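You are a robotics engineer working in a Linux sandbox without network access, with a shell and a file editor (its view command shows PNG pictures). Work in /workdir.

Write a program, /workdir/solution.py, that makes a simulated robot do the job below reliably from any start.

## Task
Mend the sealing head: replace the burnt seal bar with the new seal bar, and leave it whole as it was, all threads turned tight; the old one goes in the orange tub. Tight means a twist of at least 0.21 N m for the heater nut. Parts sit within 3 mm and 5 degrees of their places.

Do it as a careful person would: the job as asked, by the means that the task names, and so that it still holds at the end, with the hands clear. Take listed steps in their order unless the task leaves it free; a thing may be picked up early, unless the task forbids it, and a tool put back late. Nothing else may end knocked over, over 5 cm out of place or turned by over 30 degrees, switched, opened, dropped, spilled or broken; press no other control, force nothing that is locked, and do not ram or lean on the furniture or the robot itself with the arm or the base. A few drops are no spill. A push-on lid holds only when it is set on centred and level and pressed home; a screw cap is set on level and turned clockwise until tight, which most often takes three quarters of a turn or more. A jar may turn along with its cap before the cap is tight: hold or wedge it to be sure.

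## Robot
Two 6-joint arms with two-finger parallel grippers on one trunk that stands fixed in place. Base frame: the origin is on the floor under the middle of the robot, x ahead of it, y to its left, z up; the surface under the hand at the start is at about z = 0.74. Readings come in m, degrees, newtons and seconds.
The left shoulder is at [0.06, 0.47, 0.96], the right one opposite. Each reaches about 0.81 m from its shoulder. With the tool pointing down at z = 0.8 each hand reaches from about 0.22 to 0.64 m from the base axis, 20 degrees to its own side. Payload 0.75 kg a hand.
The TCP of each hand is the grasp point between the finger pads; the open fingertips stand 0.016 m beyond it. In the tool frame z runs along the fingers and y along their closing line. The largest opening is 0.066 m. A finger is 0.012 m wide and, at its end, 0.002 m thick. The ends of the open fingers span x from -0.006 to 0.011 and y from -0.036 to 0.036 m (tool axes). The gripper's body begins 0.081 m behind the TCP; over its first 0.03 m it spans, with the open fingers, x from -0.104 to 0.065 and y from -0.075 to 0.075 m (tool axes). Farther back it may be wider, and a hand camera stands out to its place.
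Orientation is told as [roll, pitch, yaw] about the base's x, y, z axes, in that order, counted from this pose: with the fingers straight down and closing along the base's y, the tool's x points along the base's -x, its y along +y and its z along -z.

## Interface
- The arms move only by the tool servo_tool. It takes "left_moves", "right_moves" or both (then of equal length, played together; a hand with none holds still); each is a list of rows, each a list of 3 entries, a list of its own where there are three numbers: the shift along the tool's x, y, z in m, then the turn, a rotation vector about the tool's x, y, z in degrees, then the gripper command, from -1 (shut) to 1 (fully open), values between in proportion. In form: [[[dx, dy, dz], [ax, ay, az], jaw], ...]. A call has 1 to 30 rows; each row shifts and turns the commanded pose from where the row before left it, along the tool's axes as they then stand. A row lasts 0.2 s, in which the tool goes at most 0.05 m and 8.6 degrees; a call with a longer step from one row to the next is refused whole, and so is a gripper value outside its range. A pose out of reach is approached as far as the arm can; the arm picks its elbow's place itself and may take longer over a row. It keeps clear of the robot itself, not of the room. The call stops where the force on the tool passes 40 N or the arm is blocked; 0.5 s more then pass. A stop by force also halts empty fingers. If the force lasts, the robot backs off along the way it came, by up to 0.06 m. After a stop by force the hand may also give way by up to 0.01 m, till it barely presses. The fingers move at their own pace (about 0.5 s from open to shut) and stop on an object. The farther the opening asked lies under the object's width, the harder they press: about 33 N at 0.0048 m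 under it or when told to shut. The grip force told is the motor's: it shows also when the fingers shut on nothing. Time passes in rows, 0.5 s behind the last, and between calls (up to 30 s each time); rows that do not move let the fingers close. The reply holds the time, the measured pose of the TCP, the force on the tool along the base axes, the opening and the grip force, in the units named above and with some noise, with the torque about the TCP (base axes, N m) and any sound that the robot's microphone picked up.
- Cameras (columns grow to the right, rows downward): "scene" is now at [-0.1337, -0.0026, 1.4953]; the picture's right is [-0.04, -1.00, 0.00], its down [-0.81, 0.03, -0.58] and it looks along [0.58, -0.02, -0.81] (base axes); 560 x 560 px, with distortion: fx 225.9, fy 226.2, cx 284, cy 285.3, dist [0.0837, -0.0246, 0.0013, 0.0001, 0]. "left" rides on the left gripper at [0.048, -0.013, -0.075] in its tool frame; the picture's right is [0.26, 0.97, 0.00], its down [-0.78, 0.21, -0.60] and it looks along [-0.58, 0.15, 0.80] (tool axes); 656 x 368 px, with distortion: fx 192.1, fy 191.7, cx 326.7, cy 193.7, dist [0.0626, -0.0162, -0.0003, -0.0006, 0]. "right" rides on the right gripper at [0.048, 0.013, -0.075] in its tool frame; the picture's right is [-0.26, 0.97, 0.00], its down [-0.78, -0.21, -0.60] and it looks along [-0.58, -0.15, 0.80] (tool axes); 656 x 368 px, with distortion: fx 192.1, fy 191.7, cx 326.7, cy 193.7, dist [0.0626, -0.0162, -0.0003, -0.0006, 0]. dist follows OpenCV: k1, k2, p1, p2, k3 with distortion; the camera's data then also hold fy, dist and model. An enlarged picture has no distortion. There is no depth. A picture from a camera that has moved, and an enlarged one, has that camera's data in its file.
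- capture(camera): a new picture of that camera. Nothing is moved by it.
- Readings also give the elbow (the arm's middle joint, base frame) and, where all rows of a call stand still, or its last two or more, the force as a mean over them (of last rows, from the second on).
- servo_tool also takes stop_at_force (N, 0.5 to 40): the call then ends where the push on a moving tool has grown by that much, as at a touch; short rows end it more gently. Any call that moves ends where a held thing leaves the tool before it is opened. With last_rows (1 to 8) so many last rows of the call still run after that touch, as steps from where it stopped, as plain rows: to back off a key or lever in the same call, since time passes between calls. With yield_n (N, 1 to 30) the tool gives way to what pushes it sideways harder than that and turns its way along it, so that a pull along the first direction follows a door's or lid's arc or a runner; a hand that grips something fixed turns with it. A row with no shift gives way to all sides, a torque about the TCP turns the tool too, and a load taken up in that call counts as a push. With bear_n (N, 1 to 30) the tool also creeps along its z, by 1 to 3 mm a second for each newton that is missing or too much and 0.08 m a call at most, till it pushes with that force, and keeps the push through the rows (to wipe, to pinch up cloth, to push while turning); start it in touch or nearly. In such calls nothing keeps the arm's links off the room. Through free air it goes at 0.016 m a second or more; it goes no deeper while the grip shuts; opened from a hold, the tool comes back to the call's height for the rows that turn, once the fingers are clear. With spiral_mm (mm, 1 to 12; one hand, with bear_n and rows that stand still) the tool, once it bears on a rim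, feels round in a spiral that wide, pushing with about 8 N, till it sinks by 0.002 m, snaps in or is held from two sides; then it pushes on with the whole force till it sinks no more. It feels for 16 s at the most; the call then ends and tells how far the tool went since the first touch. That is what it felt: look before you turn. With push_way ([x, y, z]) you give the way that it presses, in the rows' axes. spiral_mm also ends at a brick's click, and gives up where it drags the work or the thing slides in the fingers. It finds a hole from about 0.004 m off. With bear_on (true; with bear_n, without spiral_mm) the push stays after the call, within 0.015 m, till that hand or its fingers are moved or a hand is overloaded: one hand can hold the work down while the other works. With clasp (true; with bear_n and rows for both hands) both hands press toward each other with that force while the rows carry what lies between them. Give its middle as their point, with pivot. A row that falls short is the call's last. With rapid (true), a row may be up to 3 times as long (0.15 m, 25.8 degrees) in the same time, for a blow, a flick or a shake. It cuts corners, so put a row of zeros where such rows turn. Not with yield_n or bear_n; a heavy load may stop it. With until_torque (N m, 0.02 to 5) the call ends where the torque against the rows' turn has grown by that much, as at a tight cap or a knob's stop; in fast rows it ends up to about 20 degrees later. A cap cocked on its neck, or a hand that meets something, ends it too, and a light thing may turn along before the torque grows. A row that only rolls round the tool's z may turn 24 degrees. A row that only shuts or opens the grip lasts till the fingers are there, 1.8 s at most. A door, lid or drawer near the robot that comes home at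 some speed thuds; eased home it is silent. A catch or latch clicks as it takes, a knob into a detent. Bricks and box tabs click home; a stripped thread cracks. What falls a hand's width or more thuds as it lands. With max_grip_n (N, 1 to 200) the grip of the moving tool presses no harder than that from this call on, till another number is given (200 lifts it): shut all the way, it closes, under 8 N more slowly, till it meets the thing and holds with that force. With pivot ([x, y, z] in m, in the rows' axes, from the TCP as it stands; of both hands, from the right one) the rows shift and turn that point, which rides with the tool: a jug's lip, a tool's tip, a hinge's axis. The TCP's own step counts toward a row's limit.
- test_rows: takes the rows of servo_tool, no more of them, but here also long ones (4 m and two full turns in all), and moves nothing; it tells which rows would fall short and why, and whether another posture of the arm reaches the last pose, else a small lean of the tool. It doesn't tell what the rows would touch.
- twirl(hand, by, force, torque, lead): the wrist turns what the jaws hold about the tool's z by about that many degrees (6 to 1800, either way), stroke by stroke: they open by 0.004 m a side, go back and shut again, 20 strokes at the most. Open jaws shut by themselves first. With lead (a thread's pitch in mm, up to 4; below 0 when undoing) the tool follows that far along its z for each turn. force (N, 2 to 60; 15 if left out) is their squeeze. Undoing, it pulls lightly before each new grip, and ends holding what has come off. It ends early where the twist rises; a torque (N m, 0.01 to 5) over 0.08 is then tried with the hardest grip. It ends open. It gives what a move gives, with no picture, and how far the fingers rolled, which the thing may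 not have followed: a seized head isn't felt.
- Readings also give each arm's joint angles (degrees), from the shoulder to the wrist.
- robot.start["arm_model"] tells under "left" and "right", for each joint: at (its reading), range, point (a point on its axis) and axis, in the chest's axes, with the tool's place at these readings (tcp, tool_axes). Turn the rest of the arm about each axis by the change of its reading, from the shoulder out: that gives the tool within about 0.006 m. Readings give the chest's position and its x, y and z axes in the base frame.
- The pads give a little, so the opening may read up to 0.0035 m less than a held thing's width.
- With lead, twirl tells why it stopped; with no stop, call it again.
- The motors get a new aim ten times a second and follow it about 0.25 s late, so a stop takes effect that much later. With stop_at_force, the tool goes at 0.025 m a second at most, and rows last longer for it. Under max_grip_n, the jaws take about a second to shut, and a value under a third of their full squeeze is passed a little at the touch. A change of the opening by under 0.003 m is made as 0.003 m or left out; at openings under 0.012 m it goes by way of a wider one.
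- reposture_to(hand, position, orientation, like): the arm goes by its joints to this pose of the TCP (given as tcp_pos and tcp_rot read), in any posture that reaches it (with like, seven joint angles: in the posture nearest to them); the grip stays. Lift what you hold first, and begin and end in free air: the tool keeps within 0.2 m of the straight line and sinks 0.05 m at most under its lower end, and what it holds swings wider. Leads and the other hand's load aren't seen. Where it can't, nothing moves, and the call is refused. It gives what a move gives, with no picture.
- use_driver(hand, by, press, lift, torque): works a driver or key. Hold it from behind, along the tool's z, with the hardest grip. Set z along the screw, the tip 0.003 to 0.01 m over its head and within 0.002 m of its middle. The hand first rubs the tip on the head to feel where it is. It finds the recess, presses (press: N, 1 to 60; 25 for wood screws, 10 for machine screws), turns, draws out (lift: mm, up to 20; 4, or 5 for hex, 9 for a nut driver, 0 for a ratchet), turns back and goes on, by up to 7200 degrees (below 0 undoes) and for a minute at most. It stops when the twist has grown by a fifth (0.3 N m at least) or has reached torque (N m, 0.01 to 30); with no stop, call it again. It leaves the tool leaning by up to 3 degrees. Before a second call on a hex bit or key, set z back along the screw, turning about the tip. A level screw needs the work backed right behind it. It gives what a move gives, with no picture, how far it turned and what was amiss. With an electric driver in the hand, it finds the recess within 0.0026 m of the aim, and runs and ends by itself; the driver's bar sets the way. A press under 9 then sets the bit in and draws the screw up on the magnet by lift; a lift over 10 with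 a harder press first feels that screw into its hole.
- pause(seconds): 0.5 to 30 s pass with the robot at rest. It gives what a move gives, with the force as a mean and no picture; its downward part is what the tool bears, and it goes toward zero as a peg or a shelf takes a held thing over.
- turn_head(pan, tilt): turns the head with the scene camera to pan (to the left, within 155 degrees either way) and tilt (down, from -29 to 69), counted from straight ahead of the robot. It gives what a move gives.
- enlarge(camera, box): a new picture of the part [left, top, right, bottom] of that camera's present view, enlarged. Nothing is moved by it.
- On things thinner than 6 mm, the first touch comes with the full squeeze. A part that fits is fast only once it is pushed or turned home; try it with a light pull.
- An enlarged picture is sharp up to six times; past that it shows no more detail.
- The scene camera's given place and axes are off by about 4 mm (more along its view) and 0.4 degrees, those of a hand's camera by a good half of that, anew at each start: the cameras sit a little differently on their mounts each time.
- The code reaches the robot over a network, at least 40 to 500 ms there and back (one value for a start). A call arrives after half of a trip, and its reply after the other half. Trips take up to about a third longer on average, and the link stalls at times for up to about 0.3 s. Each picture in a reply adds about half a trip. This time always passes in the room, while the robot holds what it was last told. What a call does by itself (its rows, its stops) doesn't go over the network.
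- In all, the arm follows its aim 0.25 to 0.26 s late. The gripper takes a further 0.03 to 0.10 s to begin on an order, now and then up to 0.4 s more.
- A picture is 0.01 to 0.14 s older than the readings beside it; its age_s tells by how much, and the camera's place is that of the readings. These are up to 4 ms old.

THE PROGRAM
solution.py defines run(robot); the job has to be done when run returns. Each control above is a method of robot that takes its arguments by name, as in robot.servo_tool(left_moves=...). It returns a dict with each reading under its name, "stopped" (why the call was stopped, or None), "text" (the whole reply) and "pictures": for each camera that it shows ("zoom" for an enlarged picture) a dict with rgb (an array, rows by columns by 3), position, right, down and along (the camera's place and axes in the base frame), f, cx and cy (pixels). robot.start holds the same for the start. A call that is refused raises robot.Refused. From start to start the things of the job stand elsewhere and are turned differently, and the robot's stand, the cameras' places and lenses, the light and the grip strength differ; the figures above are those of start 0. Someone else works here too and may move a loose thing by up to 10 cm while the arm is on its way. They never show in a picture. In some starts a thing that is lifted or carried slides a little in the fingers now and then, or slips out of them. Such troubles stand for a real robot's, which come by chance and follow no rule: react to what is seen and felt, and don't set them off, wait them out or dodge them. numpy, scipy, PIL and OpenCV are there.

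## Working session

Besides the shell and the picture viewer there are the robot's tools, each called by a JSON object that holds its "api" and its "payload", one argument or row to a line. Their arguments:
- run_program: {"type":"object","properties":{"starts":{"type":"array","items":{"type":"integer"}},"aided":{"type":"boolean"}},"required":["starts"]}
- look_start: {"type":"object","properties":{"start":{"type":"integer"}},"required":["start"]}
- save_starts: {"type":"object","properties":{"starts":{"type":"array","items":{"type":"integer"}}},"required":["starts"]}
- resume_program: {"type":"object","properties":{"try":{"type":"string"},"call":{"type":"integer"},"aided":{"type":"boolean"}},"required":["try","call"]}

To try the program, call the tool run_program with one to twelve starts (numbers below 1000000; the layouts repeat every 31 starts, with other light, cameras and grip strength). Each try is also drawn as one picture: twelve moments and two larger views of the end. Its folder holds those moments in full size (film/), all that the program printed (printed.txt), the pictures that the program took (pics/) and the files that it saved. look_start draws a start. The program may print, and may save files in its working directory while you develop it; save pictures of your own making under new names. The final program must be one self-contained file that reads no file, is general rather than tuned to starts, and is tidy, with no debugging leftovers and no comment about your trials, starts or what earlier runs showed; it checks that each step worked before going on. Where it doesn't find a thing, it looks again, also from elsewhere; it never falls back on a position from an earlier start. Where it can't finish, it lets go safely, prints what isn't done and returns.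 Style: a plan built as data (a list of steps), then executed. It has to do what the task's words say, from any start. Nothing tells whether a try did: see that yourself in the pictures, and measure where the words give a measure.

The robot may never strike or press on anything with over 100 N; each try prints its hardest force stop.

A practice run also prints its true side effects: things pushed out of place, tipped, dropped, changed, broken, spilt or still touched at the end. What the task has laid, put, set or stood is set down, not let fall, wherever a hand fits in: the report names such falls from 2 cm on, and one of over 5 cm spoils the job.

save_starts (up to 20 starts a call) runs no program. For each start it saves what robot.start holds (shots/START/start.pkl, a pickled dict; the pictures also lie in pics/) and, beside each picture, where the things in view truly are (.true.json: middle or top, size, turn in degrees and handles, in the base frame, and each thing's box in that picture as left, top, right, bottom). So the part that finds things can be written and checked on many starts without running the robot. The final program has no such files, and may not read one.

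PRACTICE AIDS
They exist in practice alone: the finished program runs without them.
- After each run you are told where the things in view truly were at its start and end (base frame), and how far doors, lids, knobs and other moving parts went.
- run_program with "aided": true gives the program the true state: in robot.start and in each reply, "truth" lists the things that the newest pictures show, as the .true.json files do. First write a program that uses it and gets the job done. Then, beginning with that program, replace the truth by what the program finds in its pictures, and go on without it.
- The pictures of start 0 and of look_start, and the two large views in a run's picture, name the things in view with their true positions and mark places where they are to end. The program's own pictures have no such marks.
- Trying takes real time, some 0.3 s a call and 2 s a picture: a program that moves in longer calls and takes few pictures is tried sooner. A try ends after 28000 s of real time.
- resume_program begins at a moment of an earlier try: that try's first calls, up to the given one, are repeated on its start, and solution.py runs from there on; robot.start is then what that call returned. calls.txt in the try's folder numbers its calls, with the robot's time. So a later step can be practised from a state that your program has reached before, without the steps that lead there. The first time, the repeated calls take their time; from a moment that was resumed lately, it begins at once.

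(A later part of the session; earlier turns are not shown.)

```bash
cd /workdir; cat src/e_survey.py src/f_job.py
```

```text
# ---------------------------------------------------------------- the table from above

def disc(cells):
    return cv2.getStructuringElement(cv2.MORPH_ELLIPSE, (cells, cells))


class Survey:
    """A map of the table, made of three enlarged pictures of the scene camera."""
    CELL, FAR, LEFT = 0.002, 0.74, 0.56
    STRIPS = np.array([-0.36, 0.0, 0.36])

    def __init__(self, views):
        self.views = views
        y, x = np.meshgrid(np.arange(self.LEFT, -self.LEFT, -self.CELL), np.arange(self.FAR, 0.16, -self.CELL))
        self.points = np.dstack([x, y, np.full_like(x, TABLE)])
        colour = np.choose(np.abs(y[..., None] - self.STRIPS).argmin(-1)[..., None], [
            sample(view.channel("any"), view.pixels(apply(inv(view.pose), self.points))) for view in views])
        self.colour = colour = cv2.GaussianBlur(colour, (0, 0), 1.0)
        tint = -colour[..., 1:].mean(-1)
        usual = np.median(tint[tint > 0.06])
        green = (tint > 0.3 * usual) & (colour[..., 1] < -0.1 * usual)
        self.green = cv2.morphologyEx(green.astype(np.uint8), cv2.MORPH_OPEN, disc(5))
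        self.top = cv2.fillConvexPoly(np.zeros_like(self.green), cv2.convexHull(cv2.findNonZero(self.green)), 1)
        slope = norm(np.dstack(np.gradient(colour * [0.5, 1, 1], axis=(0, 1))))
        even = cv2.morphologyEx(((slope < 0.012) & (self.green < self.top)).astype(np.uint8), cv2.MORPH_OPEN, disc(5))
        _, labels, stats, _ = cv2.connectedComponentsWithStats(even)
        board = even & (stats[labels, cv2.CC_STAT_AREA] > 0.03 / self.CELL ** 2)
        self.ground = self.green | board
        self.room = self.distances(self.ground)

    def distances(self, mask):
        return cv2.distanceTransform(np.pad(mask, 1), cv2.DIST_L2, 5)[1:-1, 1:-1] * self.CELL

    def cells(self, points):
        return ([self.LEFT, self.FAR] - np.asarray(points)[..., 1::-1]) / self.CELL

    def read(self, layer, points):
        return sample(layer, self.cells(points))[..., 0]

    def view_of(self, T):
        return self.views[np.abs(T[1, 3] - self.STRIPS).argmin()]

    def along_rays(self, points, z):
        """The points at height z that the scene camera sees in the same place."""
        eye = self.views[0].pose[:3, 3]
        return eye + (points - eye) * (z - eye[2]) / (points[..., 2:] - eye[2])

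    def blurred(self, mask, width):
        return cv2.GaussianBlur(mask.astype(np.float32), (0, 0), width / self.CELL)

    def cover(self, points):
        """The cells that a thing with these corners hides, with a margin."""
        hull = cv2.convexHull(self.cells(self.along_rays(points, TABLE)).astype(np.int32))
        return cv2.dilate(cv2.fillConvexPoly(np.zeros_like(self.top), hull, 1), disc(13)) > 0

    def patches(self, thing, skipped):
        """For each cell: how much of the thing's colour lies about it."""
        share = self.blurred(thing.colour(*cv2.split(self.colour)) & (self.ground < self.top) & ~skipped, thing.patch)
        return share * (self.blurred(self.ground, 0.03) > 0.3) if thing.alone else share

    def changes(self, thing, skipped):
        """For each cell: how much has changed about it since the thing was lost, above all to its colour."""
        changed = (norm(self.colour - thing.before) > 0.12) & (self.ground < self.top) & ~skipped
        changed = cv2.morphologyEx(changed.astype(np.uint8), cv2.MORPH_OPEN, disc(3))
        return self.blurred(changed * (0.5 + 0.5 * thing.colour(*cv2.split(self.colour))), thing.patch)

    def refine(self, T, solids):
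        """The best pose on the table close to T, and the share of the outline that shows there."""
        T, score = search(self.view_of(T), T, solids, [0.01, 0.01, 0.001, 0.01, 0.01, 0.3], 0.015, SMALL_TWISTS, 2)
        return level(*T[:2, 3], TABLE, yaw_of(T)), score

    def find(self, thing, solids, patches):
        """The poses at which a thing may lie, and their ratings: its outline is tried on the best patches."""
        found = []
        places = self.along_rays(self.points, TABLE + corners_of(solids)[:, 2].max() / 2)
        for _ in range(6):
            peak = np.unravel_index(patches.argmax(), patches.shape)
            if patches[peak] < 0.12:
                break
            T = level(*places[peak][:2], TABLE)
            rough = [level(*self.along_rays(guess[:3, 3], TABLE), yaw_of(guess))
                     for guess in guesses(self.view_of(T), T, solids, 0.015 + 0.6 * thing.length, thing.twists())]
            T, score = best(self.refine(T, solids) for T in rough)
            if thing.repeats == 1:
                T, score = best([(T, score), self.refine(T @ level(0, 0, 0, np.pi), solids)])
            found.append((T, score + patches[peak] / 2))
            patches[norm(places - places[peak]) < 0.02 + thing.length] = 0
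        return found

    def relief(self, solids, margin, floor):
        """For each cell: how high these solids reach over it or within a margin of it."""
        layer = np.full(self.top.shape, floor, np.float32)
        for points in sorted((solid.points for solid in solids), key=lambda points: points[:, 2].max()):
            cv2.fillConvexPoly(layer, cv2.convexHull(self.cells(points).round().astype(np.int32)), points[:, 2].max())
        return cv2.dilate(layer, disc(2 * round(margin / self.CELL) + 1))

    def clearance(self, corners):
        """How far each cell is from all that stands on the green, but for the thing with these corners."""
        return self.distances(self.green | (self.distances(self.top) < 0.01) | self.cover(corners))


# ---------------------------------------------------------------- looking

WORKPLACE = np.array([0.36, 0.0])
WIDE, NARROW = 0.17, 0.05


def grip_on(T, height, yaw=0.0):
    return T @ level(0, 0, height, yaw) @ pose(R=DOWN)


def rolled(degrees):
    return pose(R=turn([degrees * DEG, 0, 0]))


def way_it_lies(views, thing, spots, faces):
    """The pose of a thing with its middle near one of these spots, on one of these faces; and its support."""
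    middle = pose((0, 0, -thing.height / 2))
    solids, rough = placed(thing.details, middle, seen=True), []

    def judge(T):
        fits = [search(view, T, solids, [0.006] * 3 + [5 * DEG] * 3, 0.08, count=2)[0] for view in views]
        scores = [support(view, T, solids) for view, T in zip(views, fits)]
        return fits[np.argmax(scores)], sum(scores)

    for view in views:
        found = []
        for face in faces:
            shape = placed(solids, rolled(face), seen=True)
            twists = np.arange(0, 360 / (1 if face % 180 else thing.repeats), 12) * DEG
            for guess in [T for spot in spots for T in guesses(view, pose(spot), shape, 0.2, twists, 3)]:
                T = fit(view, guess, shape, [0.015] * 3 + [8 * DEG, 8 * DEG, 15 * DEG])[0] @ rolled(face)
                found.append((T, support(view, T, solids)))
        rough += [T for T, _ in sorted(found, key=lambda result: -result[1])[:4]]
    first = best(map(judge, rough))
    T, score = best([first] + [judge(first[0] @ rolled(face)) for face in (0, 90, 180, -90)])
    return T @ middle, score


class Job:
    """The robot and what it knows of the table."""

    def __init__(self, robot):
        self.robot, self.reading = robot, robot.start
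        self.arms = {side: Arm(self, side) for side in ("left", "right")}
        self.lens = View(robot.start["pictures"]["scene"])
        self.things = make_things()
        self.head, self.tub = self.things["head"], self.things["tub"]
        self.chart, self.charted, self.clutter, self.home = None, False, False, None
        self.aspect = 15 * DEG

    def call(self, name, **arguments):
        reply = getattr(self.robot, name)(**arguments)
        if "left_tcp_pos" in reply:
            self.reading = reply
        return reply

    def enlarge(self, camera, lens, points, margin):
        uv = lens.pixels(apply(inv(lens.pose), points))
        lo = np.clip(uv.min(0) - margin, 0, lens.size - 30)
        hi = np.clip(uv.max(0) + margin, lo + 30, lens.size)
        reply = self.call("enlarge", camera=camera, box=[int(k) for k in (*lo, *hi)])
        return View(reply["pictures"]["zoom"])

    def solids(self, thing, doubtful=None):
        """A thing's shape; for the head, with the parts that are in it now, of which a doubtful one only hides."""
        if thing is not self.head:
            return thing.solids
        parts = [solid for part in self.things.values() if part.fitted for solid in placed(
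            part.solids, raised(pose(part.seat), part.rise), seen=not part.close_fit and part is not doubtful)]
        return CARRIER + parts + ([] if self.things["heater block"].fitted else POCKET)

    def corners(self, thing):
        return apply(thing.pose @ thing.lean, corners_of(self.solids(thing)))

    def others(self, thing):
        return [other for other in self.things.values() if other is not thing and other.pose is not None]

    def obstacles(self, thing, filled=False):
        """The solids of all else that lies on the table; the tub may count as filled."""
        return [solid for other in self.others(thing)
                for solid in placed(self.solids(other), other.pose @ other.lean, seen=filled)]

    def seat(self, part):
        return self.head.pose @ pose(part.seat)

    def nearest_arm(self, *poses):
        return min(self.arms.values(), key=lambda arm: max(map(arm.distance, poses)))

    def stand_back(self, arm):
        """Take the hand to its own side, out of the scene camera's view and the other arm's way."""
        rest = grip_on(level(0.28, 0.44 * np.sign(arm.chain.shoulder[1]), TABLE), 0.21)
        T = arm.pose()
        if norm(T[:2, 3] - rest[:2, 3]) > 0.04 or T[2, 3] < rest[2, 3] - 0.04:
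            if T[2, 3] < TABLE + 0.12:
                arm.move(backed(T, TABLE + 0.13 - T[2, 3]), pace=0.015)
            arm.move(rest, pace=0.045)

    def make_way_for(self, arm):
        for other in self.arms.values():
            if other is not arm:
                self.stand_back(other)

    def survey(self):
        """Map the table, unless nothing has been moved since the last map."""
        if self.charted:
            return
        for arm in self.arms.values():
            self.stand_back(arm)
        self.chart = Survey([self.enlarge("scene", self.lens, box(0.29, (y - 0.2, y + 0.2), (TABLE, TABLE + 0.05))
                                          + [0.46, 0, 0], 4) for y in Survey.STRIPS])
        self.locate(self.head)
        self.locate(self.tub)
        self.charted = True

    def covered(self, things):
        return np.any([self.chart.cover(self.corners(thing)) for thing in things] + [self.chart.top < 0], 0)

    def lose(self, thing):
        """From now on the thing is to be sought where it was, and wherever the map has changed."""
        place = self.chart.cover(thing.corners(self.seat(thing) if thing.fitted else thing.pose))
        thing.before = np.where(place[..., None], np.inf, self.chart.colour)

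    def locate(self, thing):
        """Find a thing in the map. What a hand has measured stays, unless the thing has moved."""
        others, lost = self.others(thing), thing.before is not None
        if thing.fallen() and not lost:
            return
        patches = self.chart.patches(thing, self.covered(others) | self.clutter & thing.alone)
        if lost:
            patches = np.maximum(patches / 4, self.chart.changes(thing, self.covered(o for o in others if o.alone)))
        found = sorted(((thing.pose, rating + 0.15) if thing.lies_at(T) else (T, rating) for T, rating in
                        self.chart.find(thing, self.solids(thing), patches)), key=lambda result: -result[1])
        T = best([(thing.pose, thing.rating)] + found)[0]
        if thing.alone and (T is None or lost):
            hidden = [self.head.pose @ pose((x, y, 0)) for x in (-0.05, 0.05) for y in (-0.04, 0.04)]
            self.seek(thing, [T for T, _ in found if self.nearest_arm(T).distance(T) < 0.7][:4] + hidden)
        elif T is None:
            raise Trouble(f"the {thing.name} is not to be seen", 2)
        elif T is not thing.pose:
            thing.place(T)

    def seek(self, part, places):
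        """Look for a part at these places with a hand camera, till it is plain to see."""
        results, self.aspect = [(None, 25)], -self.aspect
        for T in places:
            if best(results)[1] < 60:
                results.append(self.examine(part, apply(T, [0, 0, part.height / 2])))
        if best(results)[0] is None:
            raise Trouble(f"the {part.name} is not to be seen", len(places) // 2)
        part.place(best(results)[0])
        part.before = None

    def examine(self, part, place):
        """Look at a place of the map from three sides; by the head, the part may lie higher up and leaning."""
        by_head = self.near_head(place, 0.13)
        spots = self.chart.along_rays(place, TABLE + np.array([[0.015], [0.038], [0.07]])[:3 if by_head else 1])
        arm, views = self.nearest_arm(pose(spots.mean(0))), []
        x, y, _ = spots.mean(0) - arm.chain.shoulder
        over = level(*arm.chain.shoulder[:2], TABLE, np.arctan2(y, x)) @ pose((np.clip(np.hypot(x, y), 0.28, 0.58), 0, 0))
        self.make_way_for(arm)
        arm.opening = 0.066
        arm.move(at_height(arm.pose(), max(arm.pose()[2, 3], TABLE + 0.11)))
        for side in np.array([90, 0, -90]) * DEG + self.aspect:
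            arm.move(grip_on(over, 0.12, side) @ pose((0.06, 0, 0)), pace=0.045)
            if by_head and (inv(arm.pose()) @ self.head.pose)[0, 3] < 0:
                with suppress(Trouble):
                    self.look_at_head(arm, WIDE)
            around = [Solid(ring(*spot[:2], part.length, [spot[2]]), "any", opaque=False) for spot in spots]
            views.append(self.picture(arm, np.eye(4), around, 0.22, self.obstacles(part)))
        return way_it_lies(views, part, spots, (0, 45, 90, 135, 180) if by_head else part.faces)

    def near_head(self, point, distance=0.17):
        return norm(point[:2] - self.head.pose[:2, 3]) < distance

    def picture(self, arm, T, solids, spread, obstacles=()):
        """A hand camera's view of the solids at this pose, past obstacles and the part in that hand."""
        view = arm.view(apply(T, corners_of([solid for solid in solids if solid.channel])), 8 + 190 * spread)
        view.screens += placed(obstacles, inv(view.pose))
        if arm.load:
            view.screens += placed(arm.load.solids, inv(view.pose) @ arm.carried())
        return view

    def look_at(self, arm, thing, spread):
        """Measure a thing that lies loose."""
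        solids, wide = thing.shape(thing.lean), spread > NARROW
        slack = [0.02, 0.02, 0.01, 6 * DEG, 6 * DEG, 15 * DEG] if wide else [0.005] * 3 + [6 * DEG] * 3
        view = self.picture(arm, thing.pose, solids, spread)
        T, score = search(view, thing.pose, solids, slack, spread, thing.twists(10 * wide))
        if score < (0.35 if thing.fallen() or not thing.alone else 0.45):
            self.lose(thing)
            raise Trouble(f"the {thing.name} is not where it was")
        thing.place(T @ thing.lean)

    def look_at_head(self, arm, spread, doubtful=None):
        """Measure the head. As it stands level on the table, it also shows the errors of the arm's readings."""
        old, tight = self.head.pose, arm.sighted
        solids = self.solids(self.head, doubtful)
        view = self.picture(arm, old, solids, spread)
        T, score = search(view, old, solids, [0.02, 0.02, 0.006, 2 * DEG, 2 * DEG, 10 * DEG] + PLAY, spread,
                          SMALL_TWISTS)
        if score < 0.5 or not tight:
            other, better = search(view, old, solids, [0.03, 0.03, 0.015, 6 * DEG, 6 * DEG, 15 * DEG] + PLAY, WIDE,
                                   np.arange(-8, 9, 4) * DEG)
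            if better > score + 0.1 * tight - 0.05:
                T, score, tight = other, better, False
        if score < 0.35:
            raise Trouble("the head is not where it was")
        seen, q, before = inv(arm.pose()) @ T, arm.joints(), arm.offsets
        give = np.array([0.05, 0.05, 0.5] if arm.sighted else [0.007, 0.007, 0.5 * DEG])

        def head(x):
            return level(*(old[:2, 3] + x[6:8]), TABLE, yaw_of(old) + x[8])

        def misses(x):
            return np.r_[gap(arm.chain.fk(q + x[:6]) @ seen, head(x)) / ([3e-4] * 3 + [0.004] * 3),
                         (x[:6] - before) / ((0.5 if tight else 2.5) * DEG), x[6:] / give]

        x = least_squares(misses, np.r_[before, 0, 0, 0]).x
        arm.offsets, arm.sighted, self.head.pose = x[:6], True, head(x)

    def look_at_seat(self, arm, part):
        """Measure how a part sits in the head: its pose against its seat."""
        self.look_at_head(arm, WIDE, part)
        seat, spread = raised(self.seat(part), part.rise), 0.08
        slack = [0.001, 0.001, 0.008, DEG, DEG, DEG] if part.thread else [0.002, 0.002, 0.003] + [4 * DEG] * 3
        T, score = search(self.picture(arm, seat, part.solids, spread), seat, part.solids, slack, spread)
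        if score < 0.35:
            raise Trouble(f"the {part.name} does not show in its place")
        return inv(self.seat(part)) @ T

    def look_at_load(self, arm):
        """Measure how the held part sits between the fingers."""
        tool, solids = arm.pose(), arm.load.shape(arm.held)
        view = arm.view(apply(tool, corners_of(solids)), 22)
        slack = [0.006, 0.002, 0.006, 0.4 * DEG, (4 if arm.load.thread else 8) * DEG, 0.4 * DEG]
        T, score = search(view, tool, solids, slack, 0.08)
        for pitch in np.array([10, -10, 20, -20]) * DEG:
            if score < 0.55:
                T, score = best([(T, score), search(view, tool @ pose(R=turn([0, pitch, 0])), solids, slack, 0.08)])
        if score < 0.35:
            raise Trouble(f"the {arm.load.name} does not show in the hand")
        arm.held = inv(tool) @ T @ arm.held
```

```bash
cd /workdir; cat -n src/g_moves.py
```

```text
     1	# ---------------------------------------------------------------- handling
     2	
     3	LONGEST = 0.583          # the arm's span, shoulder to wrist, at which it still works well
     4	LOW, CARRYING = 0.045, 0.095     # a part's underside at these heights clears the tub, and the head
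     5	TIP, NOD = 47 * DEG, 15 * DEG    # the tool's lean when it tips a fallen part over, and back when it takes it
     6	CLEARANCE = 0.0096       # of the open fingers around a part, both sides together
     7	STROKE, PITCH = 330 * DEG, 0.00125
     8	RUN_DOWN = 1950 * DEG    # from the top of its thread, a nut surely turns this far before it bears
     9	SNUG, FIRM, TIGHT = 0.15, 0.25, 0.34     # N m, as read with the wrist's own friction
    10	
    11	
    12	def grasp_for(arm, poses, height, yaws=(0, np.pi), longest=LONGEST, nod=0.0, hindrance=lambda G: 0):
    13	    """The tool's pose on a thing that is to be held at all these poses: upright, or leaning to reach."""
    14	    def cost(option):
    15	        yaw, pitch, roll = option
    16	        G = grip_on(np.eye(4), height, yaw) @ pose(R=turn([roll, pitch, 0]))
    17	        excess = 40 * max(0, max(arm.chain.span(T @ G) for T in poses) - longest) + 100 * hindrance(G)
    18	        return excess + abs(pitch - nod) + 3 * abs(roll) + 0.3 * abs(np.sin(yaw - yaws[0])), G
    19	
    20	    def handiness(option):
    21	        return option[0] + 0.05 * sum(arm.chain.posture(T @ option[1])[5] ** 2 for T in poses)
    22	
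    23	    leans = [(pitch * DEG, roll * DEG) for pitch in range(-36, 37, 3) for roll in (0, -8, 8)]
    24	    return min((min((cost((yaw, *lean)) for lean in leans), key=lambda option: option[0]) for yaw in yaws),
    25	               key=handiness)[1]
    26	
    27	
    28	def close_in(arm, target, look, distances=(0.085, 0.03)):
    29	    """Go to the pose that `target` gives, looking from each of two distances on the way."""
    30	    for distance, spread in zip(distances, (WIDE, NARROW)):
    31	        arm.move(backed(target(), distance))
    32	        look(spread)
    33	    arm.move(backed(target(), 0.021), 0.01)
    34	    arm.settle(backed(target(), 0.021), 0.002, 0.004)
    35	    arm.move(target(), 0.008)
    36	    if (inv(arm.pose()) @ target())[2, 3] > 0.007:
    37	        raise Trouble("the fingers have met something")
    38	    arm.settle(target(), 0.001)
    39	
    40	
    41	def close_in_on_seat(job, arm, part, G):
    42	    job.make_way_for(arm)
    43	    arm.opening = part.width + CLEARANCE
    44	    close_in(arm, lambda: raised(job.seat(part), part.rise) @ G, lambda spread: job.look_at_head(arm, spread),
    45	             (0.15 - part.seat[2] - part.grip, max(0.03, 0.1 - part.seat[2] - part.grip)))
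    46	
    47	
    48	def check_width(arm, width, name, margin=0.003):
    49	    if abs(arm.width() - width) > margin:
    50	        raise Trouble(f"the {name} is not between the fingers")
    51	
    52	
    53	def take_hold(arm, part, T):
    54	    """Shut the fingers on the part that lies at T, which squares it up and centres it between them."""
    55	    held = inv(arm.pose()) @ T
    56	    line = held[1, :3]
    57	    axis = line * ([1, 1, 0] if part.thread and abs(line[2]) < 0.7 else np.abs(line) == np.abs(line).max())
    58	    held = pose(R=turn(np.cross(held[:3, :3] @ axis / norm(axis), [0, 1, 0]))) @ held
    59	    ys = part.corners(held)[:, 1]
    60	    arm.grip(0)
    61	    check_width(arm, np.ptp(ys), part.name, 0.003 if part.fitted else 0.012)
    62	    arm.held, arm.gauge = pose((0, -(ys.min() + ys.max()) / 2, 0)) @ held, arm.width()
    63	
    64	
    65	def rise_to(arm, height):
    66	    """Raise the held part straight up to this height over the table."""
    67	    for _ in range(2):
    68	        rest = TABLE + height - arm.load.lowest(arm.carried())
    69	        if rest > 0.006:
    70	            arm.move(raised(arm.pose(), rest), 0.005)
    71	
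    72	
    73	def lift(job, arm, part):
    74	    """Raise the gripped part till it is free, and see how it sits in the hand."""
    75	    job.lose(part)
    76	    arm.load, part.fitted, part.rise, part.pose = part, False, 0.0, None
    77	    rise_to(arm, CARRYING if job.near_head(arm.carried()[:2, 3]) else LOW)
    78	    check_width(arm, arm.gauge, part.name, 0.012)
    79	    arm.gauge = arm.width()
    80	    job.look_at_load(arm)
    81	
    82	
    83	def way_up(T):
    84	    """Which way round its x a part at T has to be tipped to get upright; 0 if it would settle so by itself."""
    85	    roll = roll_of(T) / DEG
    86	    return 0 if abs(roll) < 48 else 1 if -135 < roll < 0 else -1
    87	
    88	
    89	def pick_from_table(job, arm, part):
    90	    """Take a loose part, clear of the head and the tub; one that has fallen over, best by its ends."""
    91	    short, way = part.length < 0.032, way_up(part.lean)
    92	    yaws, nod = np.arange(0, 360, 15 if part.thread else 90 if short else 180) * DEG, 0.0
    93	    if way and short:
    94	        yaws, nod = np.array([way * 90, 0, 180]) * DEG, NOD
    95	    relief = job.chart.relief(placed(job.solids(job.head), job.head.pose) + placed(TUB, job.tub.pose))
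    96	
    97	    def opening(G):
    98	        return min(0.066, np.ptp(part.corners(inv(G) @ part.lean)[:, 1]) + 0.018)
    99	
   100	    def hindrance(G):
   101	        points = apply(part.pose @ G, hand(opening(G)))
   102	        return max(0, np.max(job.chart.read(relief, points[None]) - points[:, 2]))
   103	
   104	    G = grasp_for(arm, [part.pose], part.grip, yaws, nod=nod, hindrance=hindrance)
   105	    job.make_way_for(arm)
   106	    arm.opening = opening(G)
   107	    close_in(arm, lambda: part.pose @ G, lambda spread: job.look_at(arm, part, spread))
   108	    take_hold(arm, part, part.pose @ part.lean)
   109	    lift(job, arm, part)
   110	
   111	
   112	def pick_from_head(job, arm, part):
   113	    """Take a part out of the head, if a light pull shows it to be free."""
   114	    close_in_on_seat(job, arm, part, grasp_for(arm, [job.seat(part)], part.grip))
   115	    take_hold(arm, part, raised(job.seat(part), part.rise))
   116	    start = arm.pose()
   117	    arm.move(raised(start, 0.016), 0.004, free=False)
   118	    if arm.pose()[2, 3] < start[2, 3] + 0.006:
   119	        part.rise /= 2
   120	        raise Trouble(f"the {part.name} is stuck in the head")
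   121	    lift(job, arm, part)
   122	
   123	
   124	def strain(arm, T):
   125	    """How awkward it is to hold the load at T: by a twisted or folded wrist, or a long span."""
   126	    tool = T @ inv(arm.held)
   127	    bend, twist = arm.chain.posture(tool)[4:]
   128	    return abs(twist) + 30 * max(0, abs(bend - 70 * DEG) - 40 * DEG) + 100 * max(0, arm.chain.span(tool) - LONGEST)
   129	
   130	
   131	def handiest(arm, T):
   132	    return min(T, T @ level(0, 0, 0, np.pi), key=lambda T: strain(arm, T))
   133	
   134	
   135	def stance(arm):
   136	    """How the held part is to meet the table: level, or tipped so as to sink a face nearer to upright."""
   137	    hanging = pose(R=DOWN) @ arm.held
   138	    if not way_up(hanging):
   139	        return pose()
   140	    lean = pose(R=turn([roll_of(hanging) + way_up(hanging) * TIP, 0, 0]))
   141	    return raised(lean, -arm.load.lowest(lean))
   142	
   143	
   144	def free_spot(job, arm, partner=None):
   145	    """A pose for the held part on open ground: handy for this arm, or else within a partner's reach as well."""
   146	    chart, lean, options = job.chart, stance(arm), []
   147	    points, body = chart.points[::3, ::3], apply(lean @ inv(arm.held), BODY)
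   148	    needs = [((x, 0, 0), 0) for x in np.linspace(-1, 1, 5) * arm.load.length] + [(p, 0.03) for p in body if p[2] < 0.05]
   149	    reach, distance = norm(points[..., :2] - arm.chain.shoulder[:2]), norm(points[..., :2] - WORKPLACE)
   150	    excess = [reach - 0.46, 0.3 - reach, points[..., 0] - 0.47, 0.2 - distance]
   151	    if partner:
   152	        excess = [reach - 0.58, norm(points[..., :2] - partner.chain.shoulder[:2]) - 0.58]
   153	    for yaw in np.arange(0, 360, 30) * DEG:
   154	        room = np.min([chart.read(chart.room, points + turn([0, 0, yaw]) @ p) + spare for p, spare in needs], 0)
   155	        cost = (distance + 4 * np.maximum(0, excess).sum(0)
   156	                + 12 * np.maximum(0, 0.05 - room) + 60 * np.maximum(0, 0.034 - room))
   157	        x, y, _ = points[np.unravel_index(cost.argmin(), cost.shape)]
   158	        on_board = not chart.green[tuple(chart.cells([x, y]).round().astype(int)[::-1])]
   159	        T = level(x, y, TABLE + 0.008 * on_board, yaw) @ lean
   160	        options.append((cost.min() + 0.01 * strain(arm, T), T))
   161	    return min(options, key=lambda option: option[0])[1]
   162	
   163	
   164	def check_load(arm):
   165	    check_width(arm, arm.gauge, arm.load.name)
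   166	
   167	
   168	def carry_over(job, arm, T):
   169	    """Bring the held part over T, high enough to pass the head if that is in the way."""
   170	    rise_to(arm, CARRYING if job.near_head(np.linspace(arm.carried()[:2, 3], T[:2, 3], 20)) else LOW)
   171	    arm.move(raised(T, max(0.03, arm.load.lowest(arm.carried()) - arm.load.lowest(T))) @ inv(arm.held), 0.025)
   172	    check_load(arm)
   173	
   174	
   175	def release(arm):
   176	    arm.grip(min(0.066, arm.width() + CLEARANCE))
   177	    arm.load = None
   178	
   179	
   180	def set_down(job, arm, T):
   181	    """Stand the held part at T, and see that it stays there."""
   182	    part, job.charted = arm.load, False
   183	    carry_over(job, arm, T)
   184	    with suppress(Trouble):
   185	        job.look_at_load(arm)
   186	    arm.move(raised(T, -0.004) @ inv(arm.held), 0.012, free=False)
   187	    check_load(arm)
   188	    if part.lowest(arm.carried()) > part.lowest(T) + 0.013:
   189	        job.chart.room[job.chart.cover(part.corners(T))] = 0
   190	        raise Trouble(f"something lies under the {part.name}")
   191	    part.place(arm.carried())
   192	    release(arm)
   193	    arm.move(backed(arm.pose(), 0.035), 0.01)
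   194	    if tilt_of(T) > 10 * DEG:
   195	        return job.seek(part, [part.pose])
   196	    part.lean, part.before = pose(), None
   197	    job.look_at(arm, part, WIDE)
   198	
   199	
   200	def sits_square(arm):
   201	    """Whether the held part is fit to be put into the head."""
   202	    return (tilt_of(pose(R=DOWN) @ arm.held) < 6 * DEG and abs(arm.held[0, 3]) < 0.005
   203	            and abs(arm.held[2, 3] - arm.load.grip) < 0.0065 and abs(arm.gauge - arm.load.width) < 0.003)
   204	
   205	
   206	def way_in(job, arm):
   207	    """The turn of the held part in its seat.
   208	
   209	    A nut tips easily about the fingers' closing line. That line is laid along the arm, the way
   210	    that the hand is pushed when it meets something.
   211	    """
   212	    part, seat = arm.load, job.seat(arm.load)
   213	    if not part.thread:
   214	        return inv(seat) @ handiest(arm, seat)
   215	
   216	    def cost(twist):
   217	        tool = seat @ twist @ inv(arm.held)
   218	        return abs(np.cos(arm.chain.posture(tool)[5])) - tool[:2, 0] @ (seat - job.head.pose)[:2, 3]
   219	
   220	    return min((level(0, 0, 0, yaw) for yaw in np.arange(0, 360, 10) * DEG), key=cost)
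   221	
   222	
   223	def vantage(arm, tool):
   224	    """A pose beside this one, from which the camera sees past the held part to what lies under the tool."""
   225	    if arm.load.thread:
   226	        return tool @ pose((-0.033, 0, 0))
   227	    return min((tool @ pose((0.025, side * 0.6 * arm.load.length, 0)) for side in (-1, 1)), key=arm.chain.span)
   228	
   229	
   230	def insert(job, arm):
   231	    """Lower the held part into its place in the head, and let it go once it is seen to be there."""
   232	    part, twist = arm.load, way_in(job, arm)
   233	
   234	    def tool(height):
   235	        return job.seat(part) @ twist @ pose((0, 0, height)) @ inv(arm.held)
   236	
   237	    def height(along=0.0):
   238	        return apply(arm.carried(), [along, 0, 0])[2] - job.seat(part)[2, 3]
   239	
   240	    def look():
   241	        """Measure afresh how high the part's higher end stands over its seat."""
   242	        check_load(arm)
   243	        job.look_at_load(arm)
   244	        if part.close_fit:
   245	            job.look_at_head(arm, NARROW)
   246	        return max(height(-part.length), height(part.length))
   247	
   248	    for _ in range(4):
   249	        carry_over(job, arm, vantage(arm, tool(0)) @ arm.held)
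   250	        job.look_at_head(arm, WIDE)
   251	        arm.move(tool(part.entry + 0.008), 0.01)
   252	        look()
   253	        if not sits_square(arm):
   254	            break
   255	        arm.settle(tool(part.entry + 0.005), 0.0005)
   256	        arm.move(tool(part.entry - 0.007), 0.003, free=False)
   257	        if look() > part.entry - 0.003:
   258	            arm.feel_in()
   259	            if look() > part.entry - 0.003:
   260	                continue
   261	        if part.close_fit:
   262	            arm.wiggle()
   263	        else:
   264	            arm.move(raised(arm.pose(), part.thread - 0.003 - height()), 0.004, free=False)
   265	        if (height() + look()) / 2 < part.thread + (0.0015 if part.close_fit else 0.0035):
   266	            release(arm)
   267	            part.fitted, part.rise, part.before, job.charted = True, part.thread, None, False
   268	            return arm.move(backed(arm.pose(), 0.03), 0.008)
   269	    raise Trouble(f"the {part.name} does not go in")
   270	
   271	
   272	def centre_on(job, arm, nut):
   273	    """Bring the open fingers round a nut on its stud, so that it lies on the wrist's axis."""
   274	    sits = job.look_at_seat(arm, nut)
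   275	    nut.rise = np.clip((nut.rise + sits[2, 3]) / 2, 0, nut.thread)
   276	    x, y, _ = apply(job.seat(nut), sits[:3, 3])
   277	    target = grip_on(level(x, y, job.seat(nut)[2, 3]), turning_height(nut), yaw_of(arm.pose()) + np.pi)
   278	    arm.settle(target, 0.0008, 0.0015, 3)
   279	    arm.relax()
   280	
   281	
   282	def turning_height(nut):
   283	    """The grasp point's height over the seat, at which the fingertips clear the block's top plate."""
   284	    return 0.0245 + 0.6 * nut.rise
   285	
   286	
   287	def wind_back(job, arm, nut, to):
   288	    arm.relax()
   289	    arm.roll(to, nut.width + CLEARANCE, until_torque=0.3)
   290	    centre_on(job, arm, nut)
   291	
   292	
   293	def reach_for(job, nut):
   294	    """Bring the nearer hand round a nut on its stud; return that arm."""
   295	    arm = job.nearest_arm(job.seat(nut))
   296	    close_in_on_seat(job, arm, nut, grasp_for(arm, [job.seat(nut)], turning_height(nut) - nut.rise))
   297	    job.charted = False
   298	    return arm
   299	
   300	
   301	def spin(job, arm, nut, angle):
   302	    """Turn a nut by strokes of the wrist: anticlockwise for an angle over 0, else only till it bears."""
   303	    strokes = int(abs(angle) / STROKE) + 1
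   304	    half, lead = angle / strokes / 2, PITCH * angle / strokes / (2 * np.pi)
   305	    for _ in range(strokes):
   306	        wind_back(job, arm, nut, -half)
   307	        free = arm.roll(half, 0, 0.002 - lead, **({"until_torque": SNUG} if angle < 0 else {}))
   308	        check_width(arm, nut.width, nut.name)
   309	        nut.rise, nut.to_go = np.clip(nut.rise + lead, 0, nut.thread), nut.to_go + 2 * half
   310	        if angle < 0 and not free:
   311	            return
   312	
   313	
   314	def twist(job, arm, nut, torque):
   315	    """Turn a nut clockwise till it resists with this torque, or stays firm under slipping fingers.
   316	
   317	    Return the angle that this took.
   318	    """
   319	    felt, angle = [0, 0, 0], 0
   320	    for _ in range(4):
   321	        wind_back(job, arm, nut, STROKE / 2)
   322	        arm.grip(0)
   323	        check_width(arm, nut.width, nut.name)
   324	        end = angle + STROKE - 20 * DEG
   325	        while angle < end:
   326	            step = (20 if max(felt[-2:]) < 0.11 else 6) * DEG
   327	            arm.play([((0, 0, 0), (0, 0, step))])
   328	            felt.append(arm.get("wrist_torque")[2])
   329	            angle += step
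   330	            if np.mean(felt[-3:]) > torque or np.count_nonzero(np.array(felt) > FIRM) > 12:
   331	                return angle
   332	    let_go_of(job, arm, nut)
   333	    raise Setback(f"the {nut.name} does not get tight")
   334	
   335	
   336	def let_go_of(job, arm, nut):
   337	    """Open the fingers, see how high the nut stands on its stud, and draw the hand back."""
   338	    arm.relax()
   339	    release(arm)
   340	    nut.rise = np.clip(job.look_at_seat(arm, nut)[2, 3], 0, nut.thread)
   341	    arm.move(backed(arm.pose(), 0.025), 0.008)
   342	
   343	
   344	def drag_head(job, goal):
   345	    """Slide the head over the table by its heater block, bearing part of its weight."""
   346	    block = job.things["heater block"]
   347	    arm = job.nearest_arm(job.head.pose, goal)
   348	    G = grasp_for(arm, [job.seat(block), goal @ pose(block.seat)], block.grip + 0.002, longest=0.57)
   349	    close_in_on_seat(job, arm, block, G)
   350	    job.home, job.charted = job.head.pose if job.home is None else job.home, False
   351	    arm.grip(0)
   352	    check_width(arm, block.width, block.name)
   353	    held, rest = inv(arm.pose()) @ job.head.pose, (goal - job.head.pose)[:2, 3]
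   354	    arm.move(goal @ inv(held), 0.008, free=False, force=(*13 * rest / norm(rest), 8))
   355	    T = arm.pose() @ held
   356	    job.head.pose = level(*T[:2, 3], TABLE, yaw_of(T))
   357	    arm.relax()
   358	    release(arm)
   359	    arm.move(backed(arm.pose(), 0.05), 0.01)
   360	    job.look_at_head(arm, WIDE)
   361	
   362	
```

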